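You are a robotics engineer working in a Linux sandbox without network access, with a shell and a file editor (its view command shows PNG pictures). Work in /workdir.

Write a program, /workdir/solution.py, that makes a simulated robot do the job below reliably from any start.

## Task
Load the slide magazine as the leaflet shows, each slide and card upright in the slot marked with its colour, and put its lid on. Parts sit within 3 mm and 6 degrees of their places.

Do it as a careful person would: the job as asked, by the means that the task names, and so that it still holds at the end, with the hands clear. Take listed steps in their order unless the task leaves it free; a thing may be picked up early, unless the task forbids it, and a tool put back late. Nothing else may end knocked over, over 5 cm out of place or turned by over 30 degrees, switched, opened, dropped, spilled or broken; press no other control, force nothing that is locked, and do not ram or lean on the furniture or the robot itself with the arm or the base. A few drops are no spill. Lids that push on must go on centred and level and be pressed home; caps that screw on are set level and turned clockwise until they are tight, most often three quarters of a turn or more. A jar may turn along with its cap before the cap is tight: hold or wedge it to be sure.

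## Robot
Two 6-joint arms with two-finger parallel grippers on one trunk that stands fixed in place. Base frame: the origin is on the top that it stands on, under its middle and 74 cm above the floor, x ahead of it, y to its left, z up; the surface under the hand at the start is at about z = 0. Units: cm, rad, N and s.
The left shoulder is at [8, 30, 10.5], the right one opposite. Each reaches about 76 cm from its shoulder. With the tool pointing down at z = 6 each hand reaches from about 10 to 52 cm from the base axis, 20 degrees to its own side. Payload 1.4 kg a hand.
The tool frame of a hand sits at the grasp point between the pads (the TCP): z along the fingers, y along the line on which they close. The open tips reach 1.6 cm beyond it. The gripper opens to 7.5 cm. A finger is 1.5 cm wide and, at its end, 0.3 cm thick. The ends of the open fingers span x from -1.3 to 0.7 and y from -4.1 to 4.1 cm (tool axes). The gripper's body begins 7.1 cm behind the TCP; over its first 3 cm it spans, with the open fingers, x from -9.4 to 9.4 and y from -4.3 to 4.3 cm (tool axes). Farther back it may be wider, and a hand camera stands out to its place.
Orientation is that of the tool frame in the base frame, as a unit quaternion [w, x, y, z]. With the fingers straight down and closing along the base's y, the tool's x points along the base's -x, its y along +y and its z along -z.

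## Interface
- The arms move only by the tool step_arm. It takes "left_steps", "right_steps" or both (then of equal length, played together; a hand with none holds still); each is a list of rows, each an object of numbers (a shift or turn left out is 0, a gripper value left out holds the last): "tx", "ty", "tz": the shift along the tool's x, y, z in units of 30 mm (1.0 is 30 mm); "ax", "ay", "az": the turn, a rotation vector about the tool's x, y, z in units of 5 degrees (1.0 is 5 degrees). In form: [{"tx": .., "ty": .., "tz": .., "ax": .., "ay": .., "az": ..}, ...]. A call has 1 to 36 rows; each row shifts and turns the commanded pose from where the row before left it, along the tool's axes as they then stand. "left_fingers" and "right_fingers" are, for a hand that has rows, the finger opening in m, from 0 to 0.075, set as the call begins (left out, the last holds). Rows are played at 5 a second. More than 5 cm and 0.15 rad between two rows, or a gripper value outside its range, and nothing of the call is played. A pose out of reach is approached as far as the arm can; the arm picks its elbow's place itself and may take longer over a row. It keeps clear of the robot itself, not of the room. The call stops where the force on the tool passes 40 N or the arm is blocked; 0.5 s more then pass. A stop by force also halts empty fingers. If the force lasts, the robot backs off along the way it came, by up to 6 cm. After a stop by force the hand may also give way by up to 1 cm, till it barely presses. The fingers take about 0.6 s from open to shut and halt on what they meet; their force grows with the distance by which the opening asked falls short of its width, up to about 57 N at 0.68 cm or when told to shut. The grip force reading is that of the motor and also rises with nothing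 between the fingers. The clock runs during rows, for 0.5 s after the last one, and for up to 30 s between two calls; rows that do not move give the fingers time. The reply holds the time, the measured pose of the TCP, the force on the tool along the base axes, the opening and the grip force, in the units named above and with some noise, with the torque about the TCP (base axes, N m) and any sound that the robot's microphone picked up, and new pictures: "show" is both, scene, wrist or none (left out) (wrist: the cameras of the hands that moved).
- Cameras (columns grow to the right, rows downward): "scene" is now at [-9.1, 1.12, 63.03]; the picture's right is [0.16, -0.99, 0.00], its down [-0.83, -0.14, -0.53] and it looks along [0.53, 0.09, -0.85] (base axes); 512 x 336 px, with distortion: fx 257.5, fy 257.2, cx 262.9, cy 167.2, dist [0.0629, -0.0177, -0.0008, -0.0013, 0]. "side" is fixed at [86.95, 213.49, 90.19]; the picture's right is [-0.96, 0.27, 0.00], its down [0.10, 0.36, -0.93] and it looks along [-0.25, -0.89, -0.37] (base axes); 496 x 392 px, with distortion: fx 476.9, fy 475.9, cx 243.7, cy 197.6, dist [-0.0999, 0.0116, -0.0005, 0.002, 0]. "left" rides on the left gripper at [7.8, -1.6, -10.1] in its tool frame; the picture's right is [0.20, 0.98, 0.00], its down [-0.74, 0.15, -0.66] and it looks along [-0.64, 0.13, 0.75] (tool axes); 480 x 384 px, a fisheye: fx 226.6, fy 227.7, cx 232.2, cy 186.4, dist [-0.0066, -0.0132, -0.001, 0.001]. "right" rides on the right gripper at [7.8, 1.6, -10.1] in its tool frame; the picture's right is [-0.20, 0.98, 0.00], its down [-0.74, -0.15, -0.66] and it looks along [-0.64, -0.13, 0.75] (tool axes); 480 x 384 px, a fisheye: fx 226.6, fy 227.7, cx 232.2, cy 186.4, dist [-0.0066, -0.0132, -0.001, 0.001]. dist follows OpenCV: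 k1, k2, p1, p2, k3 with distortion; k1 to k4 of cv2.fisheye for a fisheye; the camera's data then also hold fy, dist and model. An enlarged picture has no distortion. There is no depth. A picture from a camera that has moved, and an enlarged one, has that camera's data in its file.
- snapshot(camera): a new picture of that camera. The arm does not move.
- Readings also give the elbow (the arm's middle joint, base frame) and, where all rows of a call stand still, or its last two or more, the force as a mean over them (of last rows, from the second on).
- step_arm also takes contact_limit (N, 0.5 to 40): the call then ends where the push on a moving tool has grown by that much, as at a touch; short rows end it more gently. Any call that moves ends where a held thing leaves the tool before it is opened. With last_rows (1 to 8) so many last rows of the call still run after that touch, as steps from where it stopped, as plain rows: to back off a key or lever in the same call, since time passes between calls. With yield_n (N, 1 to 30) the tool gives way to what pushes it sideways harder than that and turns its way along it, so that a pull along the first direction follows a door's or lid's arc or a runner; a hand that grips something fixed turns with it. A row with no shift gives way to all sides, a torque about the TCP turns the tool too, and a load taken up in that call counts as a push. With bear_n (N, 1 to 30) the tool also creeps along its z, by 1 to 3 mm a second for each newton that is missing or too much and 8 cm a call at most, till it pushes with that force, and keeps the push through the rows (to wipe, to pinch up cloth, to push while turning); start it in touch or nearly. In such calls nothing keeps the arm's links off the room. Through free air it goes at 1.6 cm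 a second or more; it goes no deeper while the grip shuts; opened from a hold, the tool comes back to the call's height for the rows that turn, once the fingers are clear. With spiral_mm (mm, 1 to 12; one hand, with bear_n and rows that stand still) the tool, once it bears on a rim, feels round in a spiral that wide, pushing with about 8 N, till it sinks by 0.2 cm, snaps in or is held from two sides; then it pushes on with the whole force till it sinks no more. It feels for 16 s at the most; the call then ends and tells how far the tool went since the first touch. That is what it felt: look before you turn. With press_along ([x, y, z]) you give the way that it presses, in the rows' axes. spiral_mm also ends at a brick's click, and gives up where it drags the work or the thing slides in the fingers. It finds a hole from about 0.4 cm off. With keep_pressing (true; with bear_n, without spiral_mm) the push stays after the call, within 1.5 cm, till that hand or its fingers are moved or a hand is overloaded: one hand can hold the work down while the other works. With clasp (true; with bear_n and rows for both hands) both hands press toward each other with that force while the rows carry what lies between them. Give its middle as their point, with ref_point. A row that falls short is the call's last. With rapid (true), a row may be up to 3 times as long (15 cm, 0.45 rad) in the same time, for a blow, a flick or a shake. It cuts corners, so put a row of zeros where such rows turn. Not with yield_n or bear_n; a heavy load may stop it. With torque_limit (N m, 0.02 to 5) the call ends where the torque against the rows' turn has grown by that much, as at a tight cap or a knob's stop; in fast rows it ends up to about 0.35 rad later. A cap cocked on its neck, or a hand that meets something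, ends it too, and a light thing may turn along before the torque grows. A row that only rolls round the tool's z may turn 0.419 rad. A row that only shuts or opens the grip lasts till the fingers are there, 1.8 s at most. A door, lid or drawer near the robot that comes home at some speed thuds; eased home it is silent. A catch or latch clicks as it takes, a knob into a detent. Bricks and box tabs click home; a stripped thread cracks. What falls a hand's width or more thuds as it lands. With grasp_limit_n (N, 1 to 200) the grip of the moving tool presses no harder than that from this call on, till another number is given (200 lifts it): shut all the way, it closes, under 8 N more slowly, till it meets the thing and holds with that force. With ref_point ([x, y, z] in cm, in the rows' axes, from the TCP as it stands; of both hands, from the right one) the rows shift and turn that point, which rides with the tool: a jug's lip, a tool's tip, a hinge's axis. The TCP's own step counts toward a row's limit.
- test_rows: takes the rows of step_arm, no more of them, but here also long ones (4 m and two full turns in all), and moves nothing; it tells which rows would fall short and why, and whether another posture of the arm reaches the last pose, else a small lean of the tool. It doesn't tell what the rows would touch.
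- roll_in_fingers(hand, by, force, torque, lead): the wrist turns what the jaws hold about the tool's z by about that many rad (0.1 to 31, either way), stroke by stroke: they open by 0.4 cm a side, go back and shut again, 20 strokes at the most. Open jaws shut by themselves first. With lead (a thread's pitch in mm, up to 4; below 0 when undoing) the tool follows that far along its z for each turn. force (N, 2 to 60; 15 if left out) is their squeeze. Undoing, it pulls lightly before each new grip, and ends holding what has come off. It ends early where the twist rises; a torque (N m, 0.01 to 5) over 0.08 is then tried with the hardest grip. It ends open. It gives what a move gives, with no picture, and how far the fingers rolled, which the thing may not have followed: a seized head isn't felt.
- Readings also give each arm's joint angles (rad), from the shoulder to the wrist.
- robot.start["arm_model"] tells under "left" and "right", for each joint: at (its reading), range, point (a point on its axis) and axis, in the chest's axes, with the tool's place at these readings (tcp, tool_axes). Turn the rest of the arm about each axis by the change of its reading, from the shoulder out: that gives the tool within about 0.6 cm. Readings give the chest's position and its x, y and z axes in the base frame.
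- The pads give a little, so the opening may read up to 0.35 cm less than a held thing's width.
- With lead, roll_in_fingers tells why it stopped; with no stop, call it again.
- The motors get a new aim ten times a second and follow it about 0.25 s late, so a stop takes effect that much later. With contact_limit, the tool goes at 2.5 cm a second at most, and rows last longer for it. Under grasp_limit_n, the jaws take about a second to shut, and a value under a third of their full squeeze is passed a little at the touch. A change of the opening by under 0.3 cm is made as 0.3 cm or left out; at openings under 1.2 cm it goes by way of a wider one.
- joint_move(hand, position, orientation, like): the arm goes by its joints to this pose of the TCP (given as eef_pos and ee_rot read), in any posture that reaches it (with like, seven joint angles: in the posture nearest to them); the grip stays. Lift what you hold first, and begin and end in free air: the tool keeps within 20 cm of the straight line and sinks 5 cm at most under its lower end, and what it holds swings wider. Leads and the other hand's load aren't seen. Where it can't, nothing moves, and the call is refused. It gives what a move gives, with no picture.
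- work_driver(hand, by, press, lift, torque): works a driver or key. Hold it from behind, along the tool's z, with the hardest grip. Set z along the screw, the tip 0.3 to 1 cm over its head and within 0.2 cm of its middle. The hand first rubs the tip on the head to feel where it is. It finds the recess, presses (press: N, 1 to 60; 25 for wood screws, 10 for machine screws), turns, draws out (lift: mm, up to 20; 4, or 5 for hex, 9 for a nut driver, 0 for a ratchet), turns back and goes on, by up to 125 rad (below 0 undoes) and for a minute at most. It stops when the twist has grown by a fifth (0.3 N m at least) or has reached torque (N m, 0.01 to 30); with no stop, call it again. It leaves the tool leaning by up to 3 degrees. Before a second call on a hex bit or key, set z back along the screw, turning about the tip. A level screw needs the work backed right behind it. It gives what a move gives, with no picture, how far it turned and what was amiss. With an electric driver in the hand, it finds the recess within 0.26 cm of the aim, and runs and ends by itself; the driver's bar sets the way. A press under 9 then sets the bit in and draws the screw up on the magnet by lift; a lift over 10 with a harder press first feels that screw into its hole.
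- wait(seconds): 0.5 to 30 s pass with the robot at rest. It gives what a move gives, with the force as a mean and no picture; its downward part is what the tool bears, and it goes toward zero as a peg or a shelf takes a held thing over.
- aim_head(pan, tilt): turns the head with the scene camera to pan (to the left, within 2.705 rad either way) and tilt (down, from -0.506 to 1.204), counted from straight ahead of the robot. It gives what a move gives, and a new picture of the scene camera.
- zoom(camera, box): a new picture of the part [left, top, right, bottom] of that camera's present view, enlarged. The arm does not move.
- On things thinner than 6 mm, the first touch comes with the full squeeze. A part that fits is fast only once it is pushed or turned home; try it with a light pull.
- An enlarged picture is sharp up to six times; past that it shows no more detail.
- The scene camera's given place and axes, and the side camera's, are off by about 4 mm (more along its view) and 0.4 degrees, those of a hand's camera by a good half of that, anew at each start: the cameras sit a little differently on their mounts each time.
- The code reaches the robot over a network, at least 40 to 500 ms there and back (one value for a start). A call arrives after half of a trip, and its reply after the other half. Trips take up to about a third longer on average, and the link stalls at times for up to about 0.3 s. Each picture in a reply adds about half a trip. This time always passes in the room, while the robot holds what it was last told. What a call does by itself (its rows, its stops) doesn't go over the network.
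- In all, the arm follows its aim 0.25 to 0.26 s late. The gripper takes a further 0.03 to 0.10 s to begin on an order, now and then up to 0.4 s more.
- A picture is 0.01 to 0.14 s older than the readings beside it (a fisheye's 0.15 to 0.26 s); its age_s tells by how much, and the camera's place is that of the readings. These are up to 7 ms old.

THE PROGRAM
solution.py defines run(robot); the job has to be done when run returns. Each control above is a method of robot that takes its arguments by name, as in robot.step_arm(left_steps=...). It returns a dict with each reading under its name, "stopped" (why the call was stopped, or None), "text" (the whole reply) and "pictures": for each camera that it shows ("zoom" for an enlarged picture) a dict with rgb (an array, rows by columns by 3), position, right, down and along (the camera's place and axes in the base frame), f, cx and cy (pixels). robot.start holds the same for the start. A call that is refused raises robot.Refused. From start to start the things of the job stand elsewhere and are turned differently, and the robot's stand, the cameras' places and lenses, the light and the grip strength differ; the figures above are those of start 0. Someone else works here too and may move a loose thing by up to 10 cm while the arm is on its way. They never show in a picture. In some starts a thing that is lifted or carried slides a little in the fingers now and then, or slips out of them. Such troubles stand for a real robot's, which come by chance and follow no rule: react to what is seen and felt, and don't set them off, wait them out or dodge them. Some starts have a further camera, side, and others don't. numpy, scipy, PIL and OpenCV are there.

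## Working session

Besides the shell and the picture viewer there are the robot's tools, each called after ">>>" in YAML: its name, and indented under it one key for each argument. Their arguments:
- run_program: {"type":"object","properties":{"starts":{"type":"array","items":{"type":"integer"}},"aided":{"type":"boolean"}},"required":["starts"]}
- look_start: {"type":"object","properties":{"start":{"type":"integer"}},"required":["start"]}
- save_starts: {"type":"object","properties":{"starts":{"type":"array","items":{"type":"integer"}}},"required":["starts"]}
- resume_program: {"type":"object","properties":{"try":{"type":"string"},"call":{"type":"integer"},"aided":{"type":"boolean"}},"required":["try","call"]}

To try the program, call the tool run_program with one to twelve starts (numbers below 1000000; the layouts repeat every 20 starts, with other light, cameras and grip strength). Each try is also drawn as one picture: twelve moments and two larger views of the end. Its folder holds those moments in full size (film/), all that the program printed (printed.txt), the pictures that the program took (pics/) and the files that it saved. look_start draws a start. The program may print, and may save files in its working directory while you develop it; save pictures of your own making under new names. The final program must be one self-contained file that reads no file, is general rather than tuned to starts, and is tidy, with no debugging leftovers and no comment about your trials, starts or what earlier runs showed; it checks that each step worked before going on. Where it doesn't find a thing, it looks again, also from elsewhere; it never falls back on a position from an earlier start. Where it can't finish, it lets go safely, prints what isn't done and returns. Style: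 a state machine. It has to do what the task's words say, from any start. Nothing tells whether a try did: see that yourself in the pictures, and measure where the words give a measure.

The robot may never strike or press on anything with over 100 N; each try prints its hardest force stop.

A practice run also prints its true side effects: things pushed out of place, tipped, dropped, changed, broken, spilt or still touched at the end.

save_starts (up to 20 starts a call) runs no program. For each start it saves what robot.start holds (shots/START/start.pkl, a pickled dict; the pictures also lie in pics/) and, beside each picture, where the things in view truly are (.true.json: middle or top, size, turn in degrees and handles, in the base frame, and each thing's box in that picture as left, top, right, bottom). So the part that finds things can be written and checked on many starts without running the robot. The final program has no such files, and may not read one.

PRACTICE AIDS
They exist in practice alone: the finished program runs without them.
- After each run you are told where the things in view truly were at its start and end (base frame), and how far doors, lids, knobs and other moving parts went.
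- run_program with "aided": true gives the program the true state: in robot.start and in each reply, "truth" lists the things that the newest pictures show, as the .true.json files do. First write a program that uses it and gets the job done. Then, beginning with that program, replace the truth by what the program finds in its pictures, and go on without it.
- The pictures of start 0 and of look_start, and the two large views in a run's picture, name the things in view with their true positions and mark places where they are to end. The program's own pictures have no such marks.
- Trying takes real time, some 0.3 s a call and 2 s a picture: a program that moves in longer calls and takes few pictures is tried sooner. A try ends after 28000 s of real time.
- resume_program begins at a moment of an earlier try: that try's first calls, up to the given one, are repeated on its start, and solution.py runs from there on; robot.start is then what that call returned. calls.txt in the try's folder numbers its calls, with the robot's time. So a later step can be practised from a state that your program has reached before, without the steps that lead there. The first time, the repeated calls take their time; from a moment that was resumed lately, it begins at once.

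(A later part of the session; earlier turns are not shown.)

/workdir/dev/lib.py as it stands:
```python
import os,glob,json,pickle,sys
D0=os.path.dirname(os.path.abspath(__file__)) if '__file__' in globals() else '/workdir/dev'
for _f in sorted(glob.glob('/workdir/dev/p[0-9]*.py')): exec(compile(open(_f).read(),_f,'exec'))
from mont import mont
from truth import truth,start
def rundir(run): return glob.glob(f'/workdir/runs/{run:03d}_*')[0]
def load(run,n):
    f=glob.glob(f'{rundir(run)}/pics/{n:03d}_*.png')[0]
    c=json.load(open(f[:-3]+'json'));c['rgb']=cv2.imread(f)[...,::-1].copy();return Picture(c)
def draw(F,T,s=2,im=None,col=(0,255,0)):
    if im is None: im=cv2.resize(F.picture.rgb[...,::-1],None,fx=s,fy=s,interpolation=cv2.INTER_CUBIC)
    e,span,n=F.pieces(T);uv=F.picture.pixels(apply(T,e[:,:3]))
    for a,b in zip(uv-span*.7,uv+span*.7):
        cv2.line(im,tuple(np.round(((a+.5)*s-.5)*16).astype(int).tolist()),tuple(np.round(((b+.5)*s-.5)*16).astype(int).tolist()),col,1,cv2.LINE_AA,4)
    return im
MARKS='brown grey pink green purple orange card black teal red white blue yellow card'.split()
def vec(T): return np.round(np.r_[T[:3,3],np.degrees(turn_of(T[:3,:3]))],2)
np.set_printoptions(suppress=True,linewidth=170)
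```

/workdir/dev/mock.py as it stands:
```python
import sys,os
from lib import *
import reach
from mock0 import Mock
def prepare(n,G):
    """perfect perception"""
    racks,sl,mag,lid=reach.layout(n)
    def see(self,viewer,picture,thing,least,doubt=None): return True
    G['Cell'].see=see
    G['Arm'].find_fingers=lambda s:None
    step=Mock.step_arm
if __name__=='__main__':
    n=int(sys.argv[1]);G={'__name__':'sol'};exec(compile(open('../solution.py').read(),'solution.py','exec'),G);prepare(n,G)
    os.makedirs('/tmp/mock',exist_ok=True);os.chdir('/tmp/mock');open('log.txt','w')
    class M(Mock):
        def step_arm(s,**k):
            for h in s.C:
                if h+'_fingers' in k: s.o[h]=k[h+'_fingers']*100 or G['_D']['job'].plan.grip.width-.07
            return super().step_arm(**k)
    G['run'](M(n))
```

```bash
cd /workdir/dev; wc -l p[0-9]*.py devlog.py mock.py; cat p0_head.py p1_geom.py p2_kin.py
```

```text
    6 p0_head.py
  190 p1_geom.py
  106 p2_kin.py
  244 p3_fit.py
  152 p4_kit.py
   68 p5_belief.py
  249 p6_arm.py
  126 p7_cell.py
  106 p8_plan.py
  202 p9_job.py
   92 devlog.py
   20 mock.py
 1561 total
import time

import cv2
import numpy as np
from scipy.optimize import least_squares, linear_sum_assignment
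from scipy.spatial.transform import Rotation

# ---------------------------------------------------------------- poses and cameras

UP = np.array([0.0, 0.0, 1.0])


def turn(vector):
    return Rotation.from_rotvec(vector).as_matrix()


def turn_of(R):
    return Rotation.from_matrix(R).as_rotvec()


def pose(R=np.eye(3), p=(0, 0, 0)):
    T = np.eye(4)
    T[:3, :3], T[:3, 3] = R, p
    return T


def shift(x=0.0, y=0.0, z=0.0):
    return pose(p=(x, y, z))


def flat(x, y, yaw, z=0.0):
    return pose(turn([0, 0, yaw]), (x, y, z))


def twist(v):
    return pose(turn(v[3:]), v[:3])


def untwist(T):
    return np.r_[T[:3, 3], turn_of(T[:3, :3])]


def inv(T):
    return pose(T[:3, :3].T, -T[:3, :3].T @ T[:3, 3])


def apply(T, points):
    return np.asarray(points, float) @ T[:3, :3].T + T[:3, 3]


def heading(T):
    return float(np.arctan2(T[1, 0] - T[0, 1], T[0, 0] + T[1, 1]))


def levelled(T, z=0.0):
    return flat(T[0, 3], T[1, 3], heading(T), z)


def apart(A, B):
    """Distance (cm) and angle (rad) between two poses."""
    return np.linalg.norm(A[:3, 3] - B[:3, 3]), np.linalg.norm(turn_of(A[:3, :3].T @ B[:3, :3]))


def between(A, B, share):
    return A @ twist(share * untwist(inv(A) @ B))


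def wrap(angle, period=2 * np.pi):
    return (angle + period / 2) % period - period / 2


def grid(*axes):
    return np.stack(np.meshgrid(*axes, indexing="ij"), -1).reshape(-1, len(axes))


HALF_TURN = flat(0, 0, np.pi)


class Picture:
    """A picture with its lens; T is the camera's pose as the robot reads it."""

    def __init__(self, data):
        self.rgb = np.asarray(data["rgb"])
        self.height, self.width = self.rgb.shape[:2]
        axes = np.c_[data["right"], data["down"], data["along"]]
        self.T = pose(Rotation.from_matrix(axes).as_matrix(), data["position"])
        self.f = np.array([data["f"], data.get("fy", data["f"])], float)
        self.c = np.array([data["cx"], data["cy"]], float)
        self.model, self.k = data.get("model"), data.get("dist")
        self.blurs = {}

    def pixels(self, X):
        """Pixels of points that are given in the camera's frame."""
        xy, z = X[..., :2], X[..., 2:]
        if self.model == "fisheye":
            r = np.maximum(np.linalg.norm(xy, axis=-1, keepdims=True), 1e-9)
            t = np.arctan2(r, z)
            xy = xy / r * t * (1 + sum(k * t ** (2 * i + 2) for i, k in enumerate(self.k)))
        else:
            xy = xy / np.maximum(z, 1e-3)
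            if self.model == "radial":
                r2 = np.minimum((xy ** 2).sum(-1, keepdims=True), 2.5)
                xy = xy * (1 + self.k[0] * r2 + self.k[1] * r2 ** 2)
        return xy * self.f + self.c

    def project(self, points):
        return self.pixels(apply(inv(self.T), points))

    def rays(self, uv):
        """Directions, in the camera's frame, through these pixels."""
        want = (np.asarray(uv, float) - self.c) / self.f
        xy = want.copy()
        for _ in range(8):
            r2 = (xy ** 2).sum(-1, keepdims=True)
            xy = want / (1 + self.k[0] * r2 + self.k[1] * r2 ** 2) if self.model else want
        if self.model == "fisheye":
            t = np.maximum(np.linalg.norm(xy, axis=-1, keepdims=True), 1e-9)
            return np.concatenate([xy / t * np.sin(t), np.cos(t)], -1)
        return np.concatenate([xy, np.ones_like(xy[..., :1])], -1)

    def on_level(self, uv, z):
        """Where the rays through these pixels meet the level z."""
        d = self.rays(uv) @ self.T[:3, :3].T
        return self.T[:3, 3] + d * ((z - self.T[2, 3]) / np.minimum(d[..., 2:], -1e-3))

    def frame(self, X, margin=0.02):
        """The box whose enlargement shows these points, which are given in the camera's frame."""
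        slopes, size = np.clip(X[:, :2] / np.maximum(X[:, 2:], 1), -1.6, 1.6), [self.width, self.height] * 2
        want = np.r_[slopes.min(0) - margin, slopes.max(0) + margin]
        aim = want.copy()
        for _ in range(8):
            x, y = (aim[:2] + aim[2:]) / 2
            sides = self.pixels(np.array([[aim[0], y, 1], [x, aim[1], 1], [aim[2], y, 1], [x, aim[3], 1]]))
            box = np.clip(sides[range(4), [0, 1, 0, 1]], [0, 0, 24, 24], np.subtract(size, [24, 24, 0, 0]))
            got = self.rays(grid(box[::2], box[1::2]))
            got = got[:, :2] / np.maximum(got[:, 2:], 0.2)
            aim += 0.6 * (want - np.r_[got.min(0), got.max(0)])
        box[2:] = np.maximum(box[2:], box[:2] + 24)
        return [int(v) for v in box.round()]

    def inside(self, uv, margin=1.0):
        return ((uv >= margin) & (uv <= np.array([self.width, self.height]) - 1 - margin)).all(-1)

    def cast(self):
        """The light's colour and strength, going by the yellow table top."""
        rgb = self.rgb[::6, ::6].reshape(-1, 3) / 255
        top = (rgb[:, 1] > 0.75 * rgb[:, 0]) & (rgb[:, 2] < 0.8 * rgb[:, 1]) & (rgb[:, 1] > 0.4)
        return np.median(rgb[top], axis=0) / TOP if top.sum() > 50 else np.ones(3)

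    def sample(self, uv, blur=0.7):
        """Colours (0..1) at these pixels."""
        if blur not in self.blurs:
            self.blurs[blur] = cv2.GaussianBlur(self.rgb.astype(np.float32) / 255, (0, 0), blur)
        count = uv.size // 2
        at = np.zeros((count // 1024 + 1, 1024, 2), np.float32)
        at.reshape(-1, 2)[:count] = np.clip(uv.reshape(-1, 2), -9, 9999)
        out = cv2.remap(self.blurs[blur], at, None, cv2.INTER_LINEAR, borderMode=cv2.BORDER_REPLICATE)
        return out.reshape(-1, 3)[:count].reshape(uv.shape[:-1] + (3,))


class Box:
    """A box about the origin of T, with half sizes, and its colour where that is known."""

    def __init__(self, T, half, colour=None):
        self.T, self.half, self.colour = T, np.asarray(half, float), colour

    @classmethod
    def spanning(cls, low, high, colour=None):
        low, high = np.array(low, float), np.array(high, float)
        return cls(shift(*(low + high) / 2), np.abs(high - low) / 2, colour)

    def at(self, T):
        return Box(T @ self.T, self.half, self.colour)

    def grown(self, by):
        return Box(self.T, self.half + by, self.colour)

    def corners(self):
        return apply(self.T, grid([-1, 1], [-1, 1], [-1, 1]) * self.half)

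    def distance(self, points):
        d = np.abs((points - self.T[:3, 3]) @ self.T[:3, :3]) - self.half
        return np.linalg.norm(np.maximum(d, 0), axis=-1) + np.minimum(d.max(-1), 0)

    def depth(self, points):
        """Where the rays from the origin through these points enter the box, as shares of the way to them."""
        eye, d = inv(self.T)[:3, 3], points @ self.T[:3, :3]
        d = np.where(np.abs(d) < 1e-9, 1e-9, d)
        t0, t1 = (-self.half - eye) / d, (self.half - eye) / d
        enter, leave = np.minimum(t0, t1).max(-1), np.maximum(t0, t1).min(-1)
        return np.where((leave > enter) & (enter > 0), enter, np.inf)


def seen(points, boxes):
    """Whether points can be seen from the origin, past these boxes."""
    return np.all([np.ones(len(points), bool)] + [box.depth(points) > 1 for box in boxes], axis=0)

# ---------------------------------------------------------------- the arms' geometry

JOINTS = [0, 1, 3, 4, 5, 6]
TIP = 1.6


def about(axis, angle):
    """A stack of rotations about one coordinate axis."""
    R = np.zeros(np.shape(angle) + (3, 3))
    i, j = (axis + 1) % 3, (axis + 2) % 3
    R[..., axis, axis] = 1
    R[..., i, i] = R[..., j, j] = np.cos(angle)
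    R[..., j, i] = np.sin(angle)
    R[..., i, j] = -R[..., j, i]
    return R


class Chain:
    """Closed-form kinematics of one arm, and the balls that stand for its bulk."""

    def __init__(self, start, hand):
        model = start["arm_model"][hand]
        chest = np.array(start["chest position"], float)
        q, points = np.array(model["at"])[JOINTS], np.array(model["point"])[JOINTS] + chest
        self.limits = np.array(model["range"])[JOINTS]
        self.side = float(np.sign(model["axis"][0][2]))
        self.foot = np.array([points[0, 0], points[0, 1], 0.0])
        shoulder, elbow, wrist, bend = (points[1:5] - self.foot) @ about(2, self.side * q[0])
        self.shoulder = shoulder * [1, 0, 1]
        self.upper, self.fore = np.linalg.norm(elbow - shoulder), np.linalg.norm(wrist - elbow)
        self.kink = np.arctan2(*(wrist - elbow)[::2]) - q[1] - q[2]
        self.neck = (bend - wrist) @ about(1, q[1:4].sum())[:, 2]
        self.tool = np.zeros(3)
        T = self.forward(q)
        self.tool = (np.array(model["tcp"]) + chest - T[:3, 3]) @ T[:3, :3]
        camera = Picture(start["pictures"][hand]).T
        self.camera = inv(self.forward(q)) @ camera

    def frames(self, q):
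        """Positions and axes of the upper arm, forearm, wrist and tool."""
        q = np.asarray(q, float)
        swing = about(2, self.side * q[..., 0])
        p1, R1 = self.foot + swing @ self.shoulder, swing @ about(1, q[..., 1])
        p2, R2 = p1 + self.upper * R1[..., 2], R1 @ about(1, q[..., 2] + self.kink)
        p3, R3 = p2 + self.fore * R2[..., 2], R2 @ about(1, q[..., 3] - self.kink)
        R4 = R3 @ about(0, self.side * (q[..., 4] - np.pi / 2)) @ about(2, self.side * q[..., 5])
        return (p1, R1), (p2, R2), (p3, R3), (p3 + self.neck * R3[..., 2] + R4 @ self.tool, R4)

    def forward(self, q):
        p, R = self.frames(q)[3]
        T = np.zeros(p.shape[:-1] + (4, 4))
        T[..., :3, :3], T[..., :3, 3], T[..., 3, 3] = R, p, 1
        return T

    def jacobian(self, q):
        """Shift and turn of the TCP along the base axes, for each joint."""
        (p1, R1), (p2, _), (p3, R3), (p, R) = self.frames(q)
        bend = p3 + self.neck * R3[:, 2]
        axes = np.array([self.side * UP, R1[:, 1], R1[:, 1], R1[:, 1], self.side * R3[:, 0], self.side * R[:, 2]])
        return np.vstack([np.cross(axes, p - np.array([self.foot, p1, p2, p3, bend, bend])).T, axes.T])

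    def inverse(self, T):
        """Joint angles for these poses, and the room (rad) to the nearest limit; below 0 is out of reach."""
        R = T[..., :3, :3]
        bend = T[..., :3, 3] - R @ self.tool - self.foot
        yaw = np.arctan2(bend[..., 1], bend[..., 0])
        local = about(2, -yaw) @ R
        pitch = np.arctan2(local[..., 0, 2], local[..., 2, 2]) % (2 * np.pi)
        lean = -np.arcsin(np.clip(local[..., 1, 2], -1, 1))
        rest = about(0, -lean) @ about(1, -pitch) @ local
        out = np.hypot(bend[..., 0], bend[..., 1]) - self.neck * np.sin(pitch) - self.shoulder[0]
        up = bend[..., 2] - self.neck * np.cos(pitch) - self.shoulder[2]
        cos = (out ** 2 + up ** 2 - self.upper ** 2 - self.fore ** 2) / (2 * self.upper * self.fore)
        fold = np.arccos(np.clip(cos, -1, 1))
        lift = np.arctan2(out, up) - np.arctan2(self.fore * np.sin(fold), self.upper + self.fore * np.cos(fold))
        q = np.stack([self.side * yaw, lift, fold - self.kink, pitch - lift - fold + self.kink,
                      np.pi / 2 + self.side * lean, self.side * np.arctan2(rest[..., 1, 0], rest[..., 0, 0])], -1)
        return q, np.where(cos > 1, -0.3 - (cos - 1), self.room(q))

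    def room(self, q):
        room = np.minimum(q - self.limits[:, 0], self.limits[:, 1] - q).min(-1)
        out = (self.shoulder[0] + self.upper * np.sin(q[..., 1]) + self.fore * np.sin(q[..., 1] + q[..., 2] + self.kink)
               + self.neck * np.sin(q[..., 1:4].sum(-1)))
        return np.minimum(np.minimum(room, q[..., 2] + self.kink - 0.3), (out - 6) / 25)

    def hand_balls(self, opening):
        """Balls (x, y, z, radius) that fill the hand, in the tool frame."""
        balls = [(-4.45, 0, z, 3.1) for z in (-16.5, -14, -11.5)]
        balls += [(x, y, -8.7, 1.8) for x in (-7.6, -4.3, -0.8) for y in (-2.8, 0, 2.8)]
        lens = self.camera[:3, 3]
        balls += [(*lens, 2.2), (*(lens + [-3.5, 0, -0.8]), 1.0), (*(lens + [-6, 0, -1.3]), 1.0)]
        for z, back, radius in ((1.2, -0.3, 0.4), (0.3, -0.9, 0.45), (-0.8, -1.6, 0.55), (-2.2, -2.6, 0.75),
                                (-4.0, -4.2, 1.0), (-6.2, -8.2, 1.15)):
            for x in np.linspace(back, 0.1, 2 + int(-back / 2)):
                balls += [(x, s * (opening / 2 + radius - 0.2), z, radius) for s in (-1, 1)]
        return np.array(balls)

    def balls(self, q, hand):
        """Centres and radii of the whole arm's balls; those of the links come first."""
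        links = ([(0, 0, z, 4.2) for z in (4, 9, 14, 19)] + [(0, 0, self.upper, 5.0)],
                 [(-4.5, 0, 4, 4.8), (-3.5, 0, 9, 4.0), (-2.3, 0, 14.5, 3.8), (-1, 0, 20, 3.8)],
                 [(0, 0, 0, 4.6), (-3.5, 0, 4, 3.4), (-3.5, 0, self.neck, 3.6), (0, 0, self.neck, 3.6)], hand)
        centres = [p[..., None, :] + np.asarray(b)[:, :3] @ np.swapaxes(R, -1, -2)
                   for (p, R), b in zip(self.frames(q), links)]
        return np.concatenate(centres, -2), np.concatenate([np.asarray(b)[:, 3] for b in links])
```

```bash
cd /workdir/dev; cat p3_fit.py p4_kit.py
```

```text
# ---------------------------------------------------------------- fitting a shape to a picture

class Shape:
    """What a thing looks like: short pieces of its edges, spots of known colour, and its solid boxes."""

    def __init__(self, boxes=(), ground=None):
        self.edges, self.spots, self.boxes, self.ground = np.zeros((0, 13)), np.zeros((0, 6)), list(boxes), ground

    def line(self, a, b, weight=1.0, piece=0.7, across=(0, 0, 0), step=(0, 0, 0)):
        """An edge; step is the change of colour when it is crossed along across, where that is known."""
        a, b = np.array(a, float), np.array(b, float)
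        n = max(1, round(np.linalg.norm(b - a) / piece))
        rows = [np.r_[a + (b - a) * (i + 0.5) / n, (b - a) * 0.4 / n, across, step, weight] for i in range(n)]
        self.edges = np.vstack([self.edges, rows])

    def outline(self, box, weight=1.0, piece=0.7, axes=(0, 1, 2)):
        corners = box.corners()
        for axis in axes:
            bit = 4 >> axis
            for i in range(8):
                if not i & bit:
                    self.line(corners[i], corners[i | bit], weight, piece)

    def sticker(self, x0, x1, y0, y1, z, step):
        """The rim of a flat coloured patch that faces up."""
        for a, b, across in (((x0, y0), (x1, y0), (0, 1)), ((x0, y1), (x1, y1), (0, -1)),
                             ((x0, y0), (x0, y1), (1, 0)), ((x1, y0), (x1, y1), (-1, 0))):
            self.line((*a, z), (*b, z), min(1.0, 2 * np.linalg.norm(step)), 0.75, (*across, 0), step)

    def paint(self, points, colour):
        points = np.atleast_2d(points)
        self.spots = np.vstack([self.spots, np.c_[points, np.tile(colour, (len(points), 1))]])

    def corners(self):
        return np.vstack([box.corners() for box in self.boxes])

    def filling(self):
        """Small balls (x, y, z, radius) over the first box."""
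        box = self.boxes[0]
        points = grid(*[np.linspace(-h, h, 1 + int(np.ceil(h))) if h > 0.5 else [0] for h in box.half])
        return np.c_[apply(box.T, points), np.full(len(points), 0.2)]

    def add(self, other, T):
        edges, spots = other.edges.copy(), other.spots.copy()
        edges[:, :3], spots[:, :3] = apply(T, edges[:, :3]), apply(T, spots[:, :3])
        edges[:, 3:6], edges[:, 6:9] = edges[:, 3:6] @ T[:3, :3].T, edges[:, 6:9] @ T[:3, :3].T
        self.edges, self.spots = np.vstack([self.edges, edges]), np.vstack([self.spots, spots])
        self.boxes += [box.at(T) for box in other.boxes]
        return self


class Match:
    """A shape's pose T in the camera's frame, with the share of its edges that were seen there."""

    def __init__(self, T, score=0.0, colour=0.0, count=0, spread=None):
        self.T, self.score, self.colour, self.count, self.spread = T, score, colour, count, spread


class Fitter:
    """Finds a shape in a picture, near the pose T (camera's frame); other boxes, in that frame, hide parts of it."""

    def __init__(self, picture, shape, T, hiding=()):
        self.picture, self.shape, self.T, self.hiding = picture, shape, T, list(hiding)
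        self.edges = shape.edges if shape.ground is None else self.shaded()

    def shaded(self):
        """The edges, each with the step between the colours of the boxes, or the ground, on its two sides."""
        e, R, boxes = self.shape.edges.copy(), self.T[:3, :3], self.shape.boxes
        X = apply(self.T, e[:, :3])
        across = np.cross(X, e[:, 3:6] @ R.T)
        across /= np.linalg.norm(across, axis=1, keepdims=True) + 1e-9
        colours = np.array([box.colour for box in boxes] + [self.shape.ground])
        before, after = (colours[np.argmin([box.at(self.T).depth(X + side * across) for box in boxes]
                                           + [np.full(len(X), 9.0)], axis=0)] for side in (-0.06, 0.06))
        size = np.linalg.norm(after - before, axis=1)
        e[:, 6:9], e[:, 9:12] = across @ R, (after - before) * (size[:, None] > 0.35)
        e[:, 12] *= np.where(size > 0, 1.5, 0.4)
        return e

    def visible(self, T, points):
        X = apply(T, points)
        boxes = [box.at(T).grown(-0.02) for box in self.shape.boxes] + self.hiding
        return (X[:, 2] > 1) & self.picture.inside(self.picture.pixels(X), 3) & seen(X, boxes)

    def moves(self, T, points):
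        """Pixels of the points, and how they move with a small twist of the shape."""
        uv = self.picture.pixels(apply(T, points))
        steps = np.eye(6) * 1e-3
        return uv, np.stack([self.picture.pixels(apply(T @ twist(s), points)) - uv for s in steps], -1) * 1e3

    def pieces(self, T):
        """The edges in view, their pixel spans and their pixel normals."""
        e = self.edges
        e = e[self.visible(T, np.vstack([e[:, :3] + e[:, 3:6], e[:, :3] - e[:, 3:6]])).reshape(2, -1).all(0)]
        uv = self.picture.pixels(apply(T, e[:, :3]))
        span = self.picture.pixels(apply(T, e[:, :3] + e[:, 3:6])) - uv
        length = np.linalg.norm(span, axis=1, keepdims=True)
        normal = span[:, ::-1] * [1, -1] / np.maximum(length, 1e-6)
        across = self.picture.pixels(apply(T, e[:, :3] + 0.01 * e[:, 6:9])) - uv
        normal *= np.where((across * normal).sum(1, keepdims=True) < 0, -1, 1)
        keep = length[:, 0] > 0.2
        return e[keep], span[keep], normal[keep]

    @staticmethod
    def strength(change, step):
        """How much a change of colour over a pixel is like the edge's own, from 0 to 1."""
        size = np.linalg.norm(step, axis=-1)
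        g = np.where(size > 0, np.maximum((change * step).sum(-1), 0) / (size + 1e-9), np.linalg.norm(change, axis=-1))
        return g ** 2 / (g ** 2 + (0.028 + 0.025 * size) ** 2), g

    def landings(self, T, twists, points):
        """The pixels of the points for each twist of the shape."""
        X = points @ np.swapaxes(T[:3, :3] @ turn(twists[:, 3:]), 1, 2) + apply(T, twists[:, :3])[:, None]
        return self.picture.pixels(X)

    def likeness(self, T, twists, spots, blur):
        """For each twist of the shape, how well the spots' colours agree with the picture."""
        if len(spots) < 6:
            return np.zeros(len(twists))
        want = hue_space(spots[:, 3:])
        want -= want.mean(0)
        got = hue_space(self.picture.sample(self.landings(T, twists, spots[:, :3]), blur))
        got -= got.mean(1, keepdims=True)
        return (got * want).sum((1, 2)) / np.sqrt(((got ** 2).sum((1, 2)) + 1e-3) * (want ** 2).sum() + 1e-9)

    def spots(self, T):
        return self.shape.spots[self.visible(T, self.shape.spots[:, :3])]

    def search(self, spread, keep, tries):
        """The best few poses within the spread (a covariance of twists), looked for from coarse to fine."""
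        random = np.random.default_rng(0)
        values, axes = np.linalg.eigh(spread)
        root = axes * np.sqrt(np.maximum(values, 0))
        (e, _, normal), spots = self.pieces(self.T), self.spots(self.T)
        if len(e) < 6:
            return []

        def merit(units, blur):
            at = self.landings(self.T, units @ root.T, e[:, :3])
            change = self.picture.sample(at + normal * blur, blur) - self.picture.sample(at - normal * blur, blur)
            return (self.strength(change * 0.3, e[:, 9:12])[0] @ e[:, 12] / e[:, 12].sum()
                    + self.likeness(self.T, units @ root.T, spots, blur) - 0.004 * (units ** 2).sum(1))

        J = self.moves(self.T, e[:, :3])[1].reshape(-1, 6) @ root
        gains, ways = np.linalg.eigh(J.T @ J / len(e))
        gains, blurs = np.sqrt(np.maximum(gains, 1e-9)), [1.0, 1.0, 1.5]
        while np.maximum(1, 3 * gains / blurs[-1]).prod() > tries:
            blurs.append(1.5 * blurs[-1])
        units = random.normal(size=(tries, 6)) * 1.4
        scores, found = np.concatenate([merit(part, blurs[-1]) for part in np.array_split(units, 8)]), []
        for _ in range(3 * keep):
            best = units[np.argmax(scores)]
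            scores[np.linalg.norm((units - best) @ ways * gains, axis=1) < 3 * blurs[-1]] = -9
            for blur in [blurs[-1]] + blurs[::-1]:
                near = best + random.normal(size=(90, 6)) * np.minimum(1.2 * blur / gains, 0.5) @ ways.T
                near[0] = best
                values = merit(near, blur)
                best = near[np.argmax(values)]
            found.append((values.max(), self.T @ twist(root @ best)))
        return [T for _, T in sorted(found, key=lambda pair: -pair[0])[:keep]]

    def offsets(self, T, window):
        """For each edge in view: the offset (px) to the likeliest edge of the picture, its strength and its lever."""
        e, span, normal = self.pieces(T)
        uv, J = self.moves(T, e[:, :3])
        d = np.arange(-2.5 * window - 1.5, 2.5 * window + 1.6, 0.5)
        at = (uv[:, None, None] + d[:, None, None] * normal[:, None, None]
              + np.linspace(-1, 1, 7)[:, None] * span[:, None, None])
        profile = self.picture.sample(at).mean(2)
        power, g = self.strength(profile[:, 2:] - profile[:, :-2], e[:, None, 9:12])
        d = d[2:-2]
        low, mid, high = g[:, :-2], g[:, 1:-1], g[:, 2:]
        merit = np.where((mid >= low) & (mid > high), power[:, 1:-1] * np.exp(-0.5 * (d / window) ** 2), 0)
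        rows, best = np.arange(len(e)), merit.argmax(1)
        fine = 0.25 * (high - low)[rows, best] / np.maximum((2 * mid - low - high)[rows, best], 1e-6)
        power = np.where(merit[rows, best] > 0, power[rows, best + 1], 0)
        return d[best] + np.clip(fine, -0.25, 0.25), power, e[:, 12], np.einsum("ni,nij->nj", normal, J)

    def refine(self, T, spread, windows=(4, 3, 2, 1.5, 1.2, 1, 1)):
        """Draws the edges onto those of the picture, from T on."""
        prior = np.linalg.inv(spread + np.eye(6) * 1e-9)
        for window in windows:
            if len(self.pieces(T)[0]) < 6:
                return Match(T)
            d, power, weight, J = self.offsets(T, window)
            away = untwist(inv(self.T) @ T)
            step = np.zeros(6)
            for _ in range(4):
                w = weight * power / (1 + ((d - J @ step) / (0.6 * window)) ** 2) ** 2
                information = J.T @ (J * w[:, None]) + prior
                step = np.linalg.solve(information, J.T @ (w * d) - prior @ away)
            T = T @ twist(step)
        score = (weight * power * np.exp(-0.5 * (d - J @ step) ** 2)).sum() / weight.sum()
        colour = self.likeness(T, np.zeros((1, 6)), self.spots(T), 0.7)[0]
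        return Match(T, score, colour, weight.sum(), np.linalg.inv(information))

    def find(self, spread, keep=3, tries=2400):
        matches = [self.refine(T, spread) for T in [self.T] + self.search(spread, keep, tries)]
        return max(matches, key=lambda m: m.score + m.colour)


def sweep(picture, eye, shape, keep, margin=2.5):
    """The likeliest few places of a shape on the whole table, by its colours and those of the bare top round it."""
    (x, y), t = np.abs(shape.boxes[0].corners()).max(0)[:2] + margin, np.linspace(-1, 1, 7)
    spots = shape.spots[::1 + len(shape.spots) // 90]
    if margin:
        ring = np.vstack([grid(x * t, [-y, y], [0]), grid([-x, x], y * t, [0])])
        spots = np.vstack([spots, np.c_[ring, np.tile(TOP, (len(ring), 1))]])
    xs, ys, pad = np.arange(-35.0, 121), np.arange(-100.0, 101), 30
    levels = {z: hue_space(picture.sample(picture.pixels(apply(inv(eye), grid(xs, ys, [z]))), 1.0))
              .reshape(len(xs), len(ys), 3) for z in set(spots[:, 2])}
    want = hue_space(spots[:, 3:]).astype(np.float32)
    want -= want.mean(0)
    yaws, scores = np.arange(48) * np.pi / 24, []
    for yaw in yaws:
        cells = apply(flat(pad, pad, yaw), spots[:, :3]).round().astype(int)
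        got = np.stack([levels[z][i:i - 2 * pad, j:j - 2 * pad] for (i, j, _), z in zip(cells, spots[:, 2])])
        got -= got.mean(0)
        power = (want ** 2).sum()
        scores.append(np.einsum("nxyc,nc->xy", got, want) / np.sqrt(power * (np.einsum("nxyc,nxyc->xy", got, got) + 0.3 * power)))
    scores, places, found = np.ravel(scores), grid(yaws, xs[pad:-pad], ys[pad:-pad]), []
    for _ in range(keep):
        yaw, x, y = places[scores.argmax()]
        found.append(flat(x, y, yaw))
        scores[(np.hypot(*(places[:, 1:] - (x, y)).T) < 8) & (np.abs(wrap(places[:, 0] - yaw, np.pi)) < 0.6)] = -1
    return found


def hue_space(rgb):
    """Colours in terms that count hue for more than brightness."""
    return rgb @ np.array([[0.35, 1.0, 0.6], [0.35, -1.0, 0.6], [0.35, 0.0, -1.2]], np.float32)


def spread_of(cm, degrees):
    """A covariance of twists from the standard deviations along and about the axes."""
    return np.diag(np.r_[np.broadcast_to(cm, 3), np.radians(np.broadcast_to(degrees, 3))] ** 2)


def carried(spread, T):
    """The spread of twists in one frame, as twists of the frame that lies at T in it."""
    R, (x, y, z) = T[:3, :3], T[:3, 3]
    A = np.block([[R.T, R.T @ np.array([[0, z, -y], [-z, 0, x], [y, -x, 0]])], [np.zeros((3, 3)), R.T]])
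    return A @ spread @ A.T

# ---------------------------------------------------------------- the kit

ORDER = ("brown", "grey", "pink", "green", "purple", "orange", "card",
         "black", "teal", "red", "white", "blue", "yellow", "card")
PALETTE = {name: np.array(rgb) / 255 for name, rgb in {
    "brown": (112, 62, 42), "grey": (140, 140, 140), "pink": (232, 125, 165), "green": (50, 135, 50),
    "purple": (110, 55, 145), "orange": (245, 120, 35), "card": (228, 195, 125), "black": (52, 52, 50),
    "teal": (40, 170, 155), "red": (205, 45, 42), "white": (235, 232, 222), "blue": (50, 75, 175),
    "yellow": (240, 205, 35)}.items()}
PLATE, WALL, LABEL = np.array([0.76, 0.74, 0.69]), np.array([0.62, 0.59, 0.5]), np.array([0.82, 0.2, 0.19])
WOOD, TOP, TINT = np.array([0.42, 0.22, 0.13]), np.array([0.85, 0.78, 0.42]), np.array([0.62, 0.65, 0.52])
PAPER, BLACK = np.array([0.88, 0.85, 0.75]), np.array([0.13, 0.13, 0.13])

DECK, FLOOR, LEDGE, RIM = 1.5, 1.6, 2.45, 3.81
SLIDE = np.array([2.5, 0.15, 2.5])
GROOVES = ((-3.3, 0.8), (3.3, 2.0))
SEATS = [shift(x, y, z + SLIDE[2]) for (y, z), xs in zip(GROOVES, ((-12, -4, 4, 12), (-8, 0, 8))) for x in xs]
LID_BODY, LID_BAR = Box.spanning((-3.3, -6.35, 0), (3.3, 6.35, 5.6)), Box.spanning((-0.58, -2.4, 5.6), (0.58, 2.4, 7.16))
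LID_SEAT = shift(0, 0.78, LEDGE)


def slot(k):
    """Where the middle of a slide is, in the magazine's frame, when it stands in slot k."""
    return shift(0, 5.99 - 0.8 * k, FLOOR + SLIDE[2])


def magazine_shape():
    """x runs along the slots, y from the label to the far end."""
    s = Shape([Box.spanning((-5.4, -8.25, 0), (5.4, 8.25, DECK)), Box.spanning((-3.38, -5.62, 0), (3.38, 7.18, LEDGE)),
               Box.spanning((-2.95, -5.19, 0), (2.95, 6.77, 3.3)),
               *[Box.spanning((side * 2.72, -5.19, 0), (side * 2.78, 6.77, RIM)) for side in (-1, 1)]])
    s.sticker(-2.99, 2.99, -7.91, -6.0, DECK, LABEL - PLATE)
    s.paint(grid(np.linspace(-2.7, 2.7, 7), [-7.7, -6.25], [DECK]), LABEL)
    s.paint(grid([-4.8, -3.8, 3.8, 4.8], [-7.5, -6.5, -5.5, 7.0, 7.7], [DECK]), PLATE)
    s.paint(grid([-2.4, 0, 2.4], np.linspace(-4, 6, 5), [3.5]), WALL)
    for side in (-1, 1):
        for k, name in enumerate(ORDER):
            y = slot(k)[1, 3]
            s.sticker(*sorted((side * 3.57, side * 5.08)), y - 0.35, y + 0.35, DECK, PALETTE[name] - PLATE)
            s.paint(grid(side * np.array([3.95, 4.4, 4.85]), [y], [DECK]), PALETTE[name])
            if k:
                crest = (side * 2.03, y + 0.4, 3.63)
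                s.line(crest, (side * 2.6, *crest[1:]), 0.4)
                for flank in (y + 0.18, y + 0.62):
                    s.line((crest[0], flank, 3.3), (side * 2.6, flank, 3.3), 0.3)
                    s.line((crest[0], flank, 3.3), crest, 0.3)
        for x, z in ((3.38, LEDGE), (2.95, 3.55), (2.75, RIM)):
            s.line((side * x, -5, z), (side * x, 6.6, z), 0.5)
    for y in (-5.62, 7.18):
        s.line((-3.2, y, LEDGE), (3.2, y, LEDGE), 0.3)
    return s


def rack_shape():
    """x runs along the two grooves; the one at +y is a step higher."""
    s = Shape([Box.spanning((-15, -4.5, 0), (15, 4.5, 0.8), WOOD), Box.spanning((-15, 2.13, 0.8), (15, 4.5, 2.0), WOOD),
               *[Box.spanning((-15, y + side * 0.21, z), (15, y + side * 0.96, z + 1.2), WOOD)
                 for y, z in GROOVES for side in (-1, 1)]], TOP)
    for box in s.boxes:
        s.outline(box, 0.7, 1.5, axes=[0])
        s.outline(box, 1.0, 0.8, axes=[1, 2])
    along = np.linspace(-14, 14, 15)
    for y, z in ((-3.9, 2.0), (-1.2, 0.8), (1.0, 0.8), (2.7, 3.2), (3.9, 3.2)):
        s.paint(grid(along, [y], [z]), WOOD)
    s.paint(grid(along, [-5.6, 5.6], [0]), TOP)
    s.paint(grid([-16.5, 16.5], [-3, 0, 3], [0]), TOP)
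    return s


def slide_shape(name):
    """x runs along the top edge and y through the faces."""
    colour = PALETTE.get(name, WOOD + 0.1)
    tab = [Box.spanning((-1.25, -0.15, 2.5), (1.25, 0.15, 3.4), colour)] * (name == "card")
    s = Shape([Box(np.eye(4), SLIDE, colour)] + tab)
    for box in s.boxes:
        trimmed = box.grown(-0.012)
        s.outline(trimmed, 0.5, 0.6, axes=[0, 2])
        s.outline(trimmed, 2.0, axes=[1])
    return s


def loaded(rack, slides):
    """The shape of a rack with slides in it; each is a name and a pose."""
    s = Shape(ground=TOP).add(rack, np.eye(4))
    for name, T in slides:
        s.add(slide_shape(name), T)
        if name in PALETTE:
            frame = np.vstack([grid([-2.1, 2.1], [-0.15, 0.15], [0, 1, 2]), grid([-1, 0, 1], [-0.15, 0.15], [2]),
                               grid([-2.5, 2.5], [0], [0, 1, 2]), grid([-2, -1.5, 1.5, 2], [0], [2.5])])
            s.paint(apply(T, frame), 0.85 * PALETTE[name])
    return s


def lid_shape():
    s = Shape([LID_BODY, LID_BAR])
    for box in s.boxes:
        s.outline(box)
    s.paint(grid([-2.6, 2.6], np.linspace(-5.5, 5.5, 6), [5.6]), TINT)
    s.paint(grid([-1, 1], [-5.5, -4.5, 4.5, 5.5], [5.6]), TINT)
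    s.paint(grid([0], np.linspace(-1.9, 1.9, 8), [7.16]), BLACK)
    return s


def leaflet_shape():
    """The board leans back along y from its foot on the x axis; a plate and a prop stand behind it."""
    board, wide, high = pose(turn([1.05, 0, 0]), (0, 0, 0.2)), 19.5, 30.4
    s = Shape([Box(board @ shift(0, high / 2, -1.55), (wide, high / 2, 1.5)),
               Box.spanning((-wide, 4, 0), (wide, 19, 6)), Box.spanning((-wide, 10, 0), (wide, 19, 16))])
    s.outline(Box(board @ shift(0, high / 2), (wide, high / 2, 0)), 0.5, 2.0, axes=[0, 1])
    drawings = np.vstack([grid([-0.74, -0.23, 0.26, 0.75], [0.44, 0.73], [0]), grid([-0.12, 0.6], [0.15], [0])])
    blanks = np.vstack([grid([-0.45, 0.05, 0.53], [0.52, 0.8], [0]), grid([-0.45, 0.3, 0.85], [0.08, 0.2], [0]),
                        grid([0.3, 0.6, 0.9], [0.95], [0])])
    for places, colour in ((drawings, PAPER * 0.6), (blanks, PAPER)):
        for aside in (-0.7, 0.7):
            s.paint(apply(board, places * [wide, high, 0] + [aside, 0, 0]), colour)
    s.paint(grid(np.linspace(-wide, wide, 9), [-2.0], [0]), TOP)
    s.paint(grid([-wide - 2.5, wide + 2.5], [0, 2, 4], [0]), TOP)
    return s


def fingers_shape(opening):
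    """The fingers' outline as the hand's camera sees it when they are wide open, in the tool frame."""
    s, darker = Shape(), np.full(3, -0.2)
    for side in (-1, 1):
        heel, toe, nail, waist, root, back = [(x, side * (opening / 2 + y), z) for x, y, z in (
            (-0.57, 0, 1.44), (0.73, 0, 1.44), (0.73, 0.26, 1.44), (0.75, 0.72, -1.26), (0.95, 1.43, -3.5), (-4.49, 0, -4))]
        s.line(toe, heel, 1, 0.4, (0, 0, -1), darker)
        s.line(heel, back, 1, 0.5, (1, 0, 0), darker)
        s.line(toe, nail, 2, 0.4, (0, 0, -1), darker)
        s.line(nail, waist, 1, 0.4, (0, -side, 0), darker)
        s.line(waist, root, 1, 0.5, (0, -side, 0), darker)
    return s


def colour_misfits(picture, T, hiding):
    """How unlike each colour of the palette the frame of a slide is, whose pose T is in the camera's frame."""
    face = 0.15 * np.sign(inv(T)[1, 3])
    rim = np.vstack([grid([-2.2, -1.9, -1.6, 1.6, 1.9, 2.2], [0], [2.5]),
                     grid(np.linspace(-2.2, 2.2, 9), [face], [2.1]), grid([-2.2, 2.2], [face], [-0.5, 0.3, 1.1])])
    top = np.arange(len(rim)) < 6
    X = apply(T, rim)
    good = seen(X, hiding) & picture.inside(picture.pixels(X))
    good &= top | (abs(inv(T)[1, 3]) > 0.15 * np.linalg.norm(T[:3, 3]))
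    if good.sum() < 3:
        return np.zeros(len(PALETTE))
    got = picture.sample(picture.pixels(X[good]), 0.5)[:, None, None]
    gains = np.exp(np.linspace(-0.7, 0.4, 12))[:, None]
    want = np.minimum(gains[..., None] * np.array(list(PALETTE.values())) * picture.cast(), 1)
    usual = np.where(top[good], 0.0, -0.15)[:, None, None]
    misfit = np.linalg.norm(hue_space(got - want), axis=-1) + 0.3 * np.abs(np.log(gains) - usual)
    return np.median(misfit.min(1), axis=0)
```

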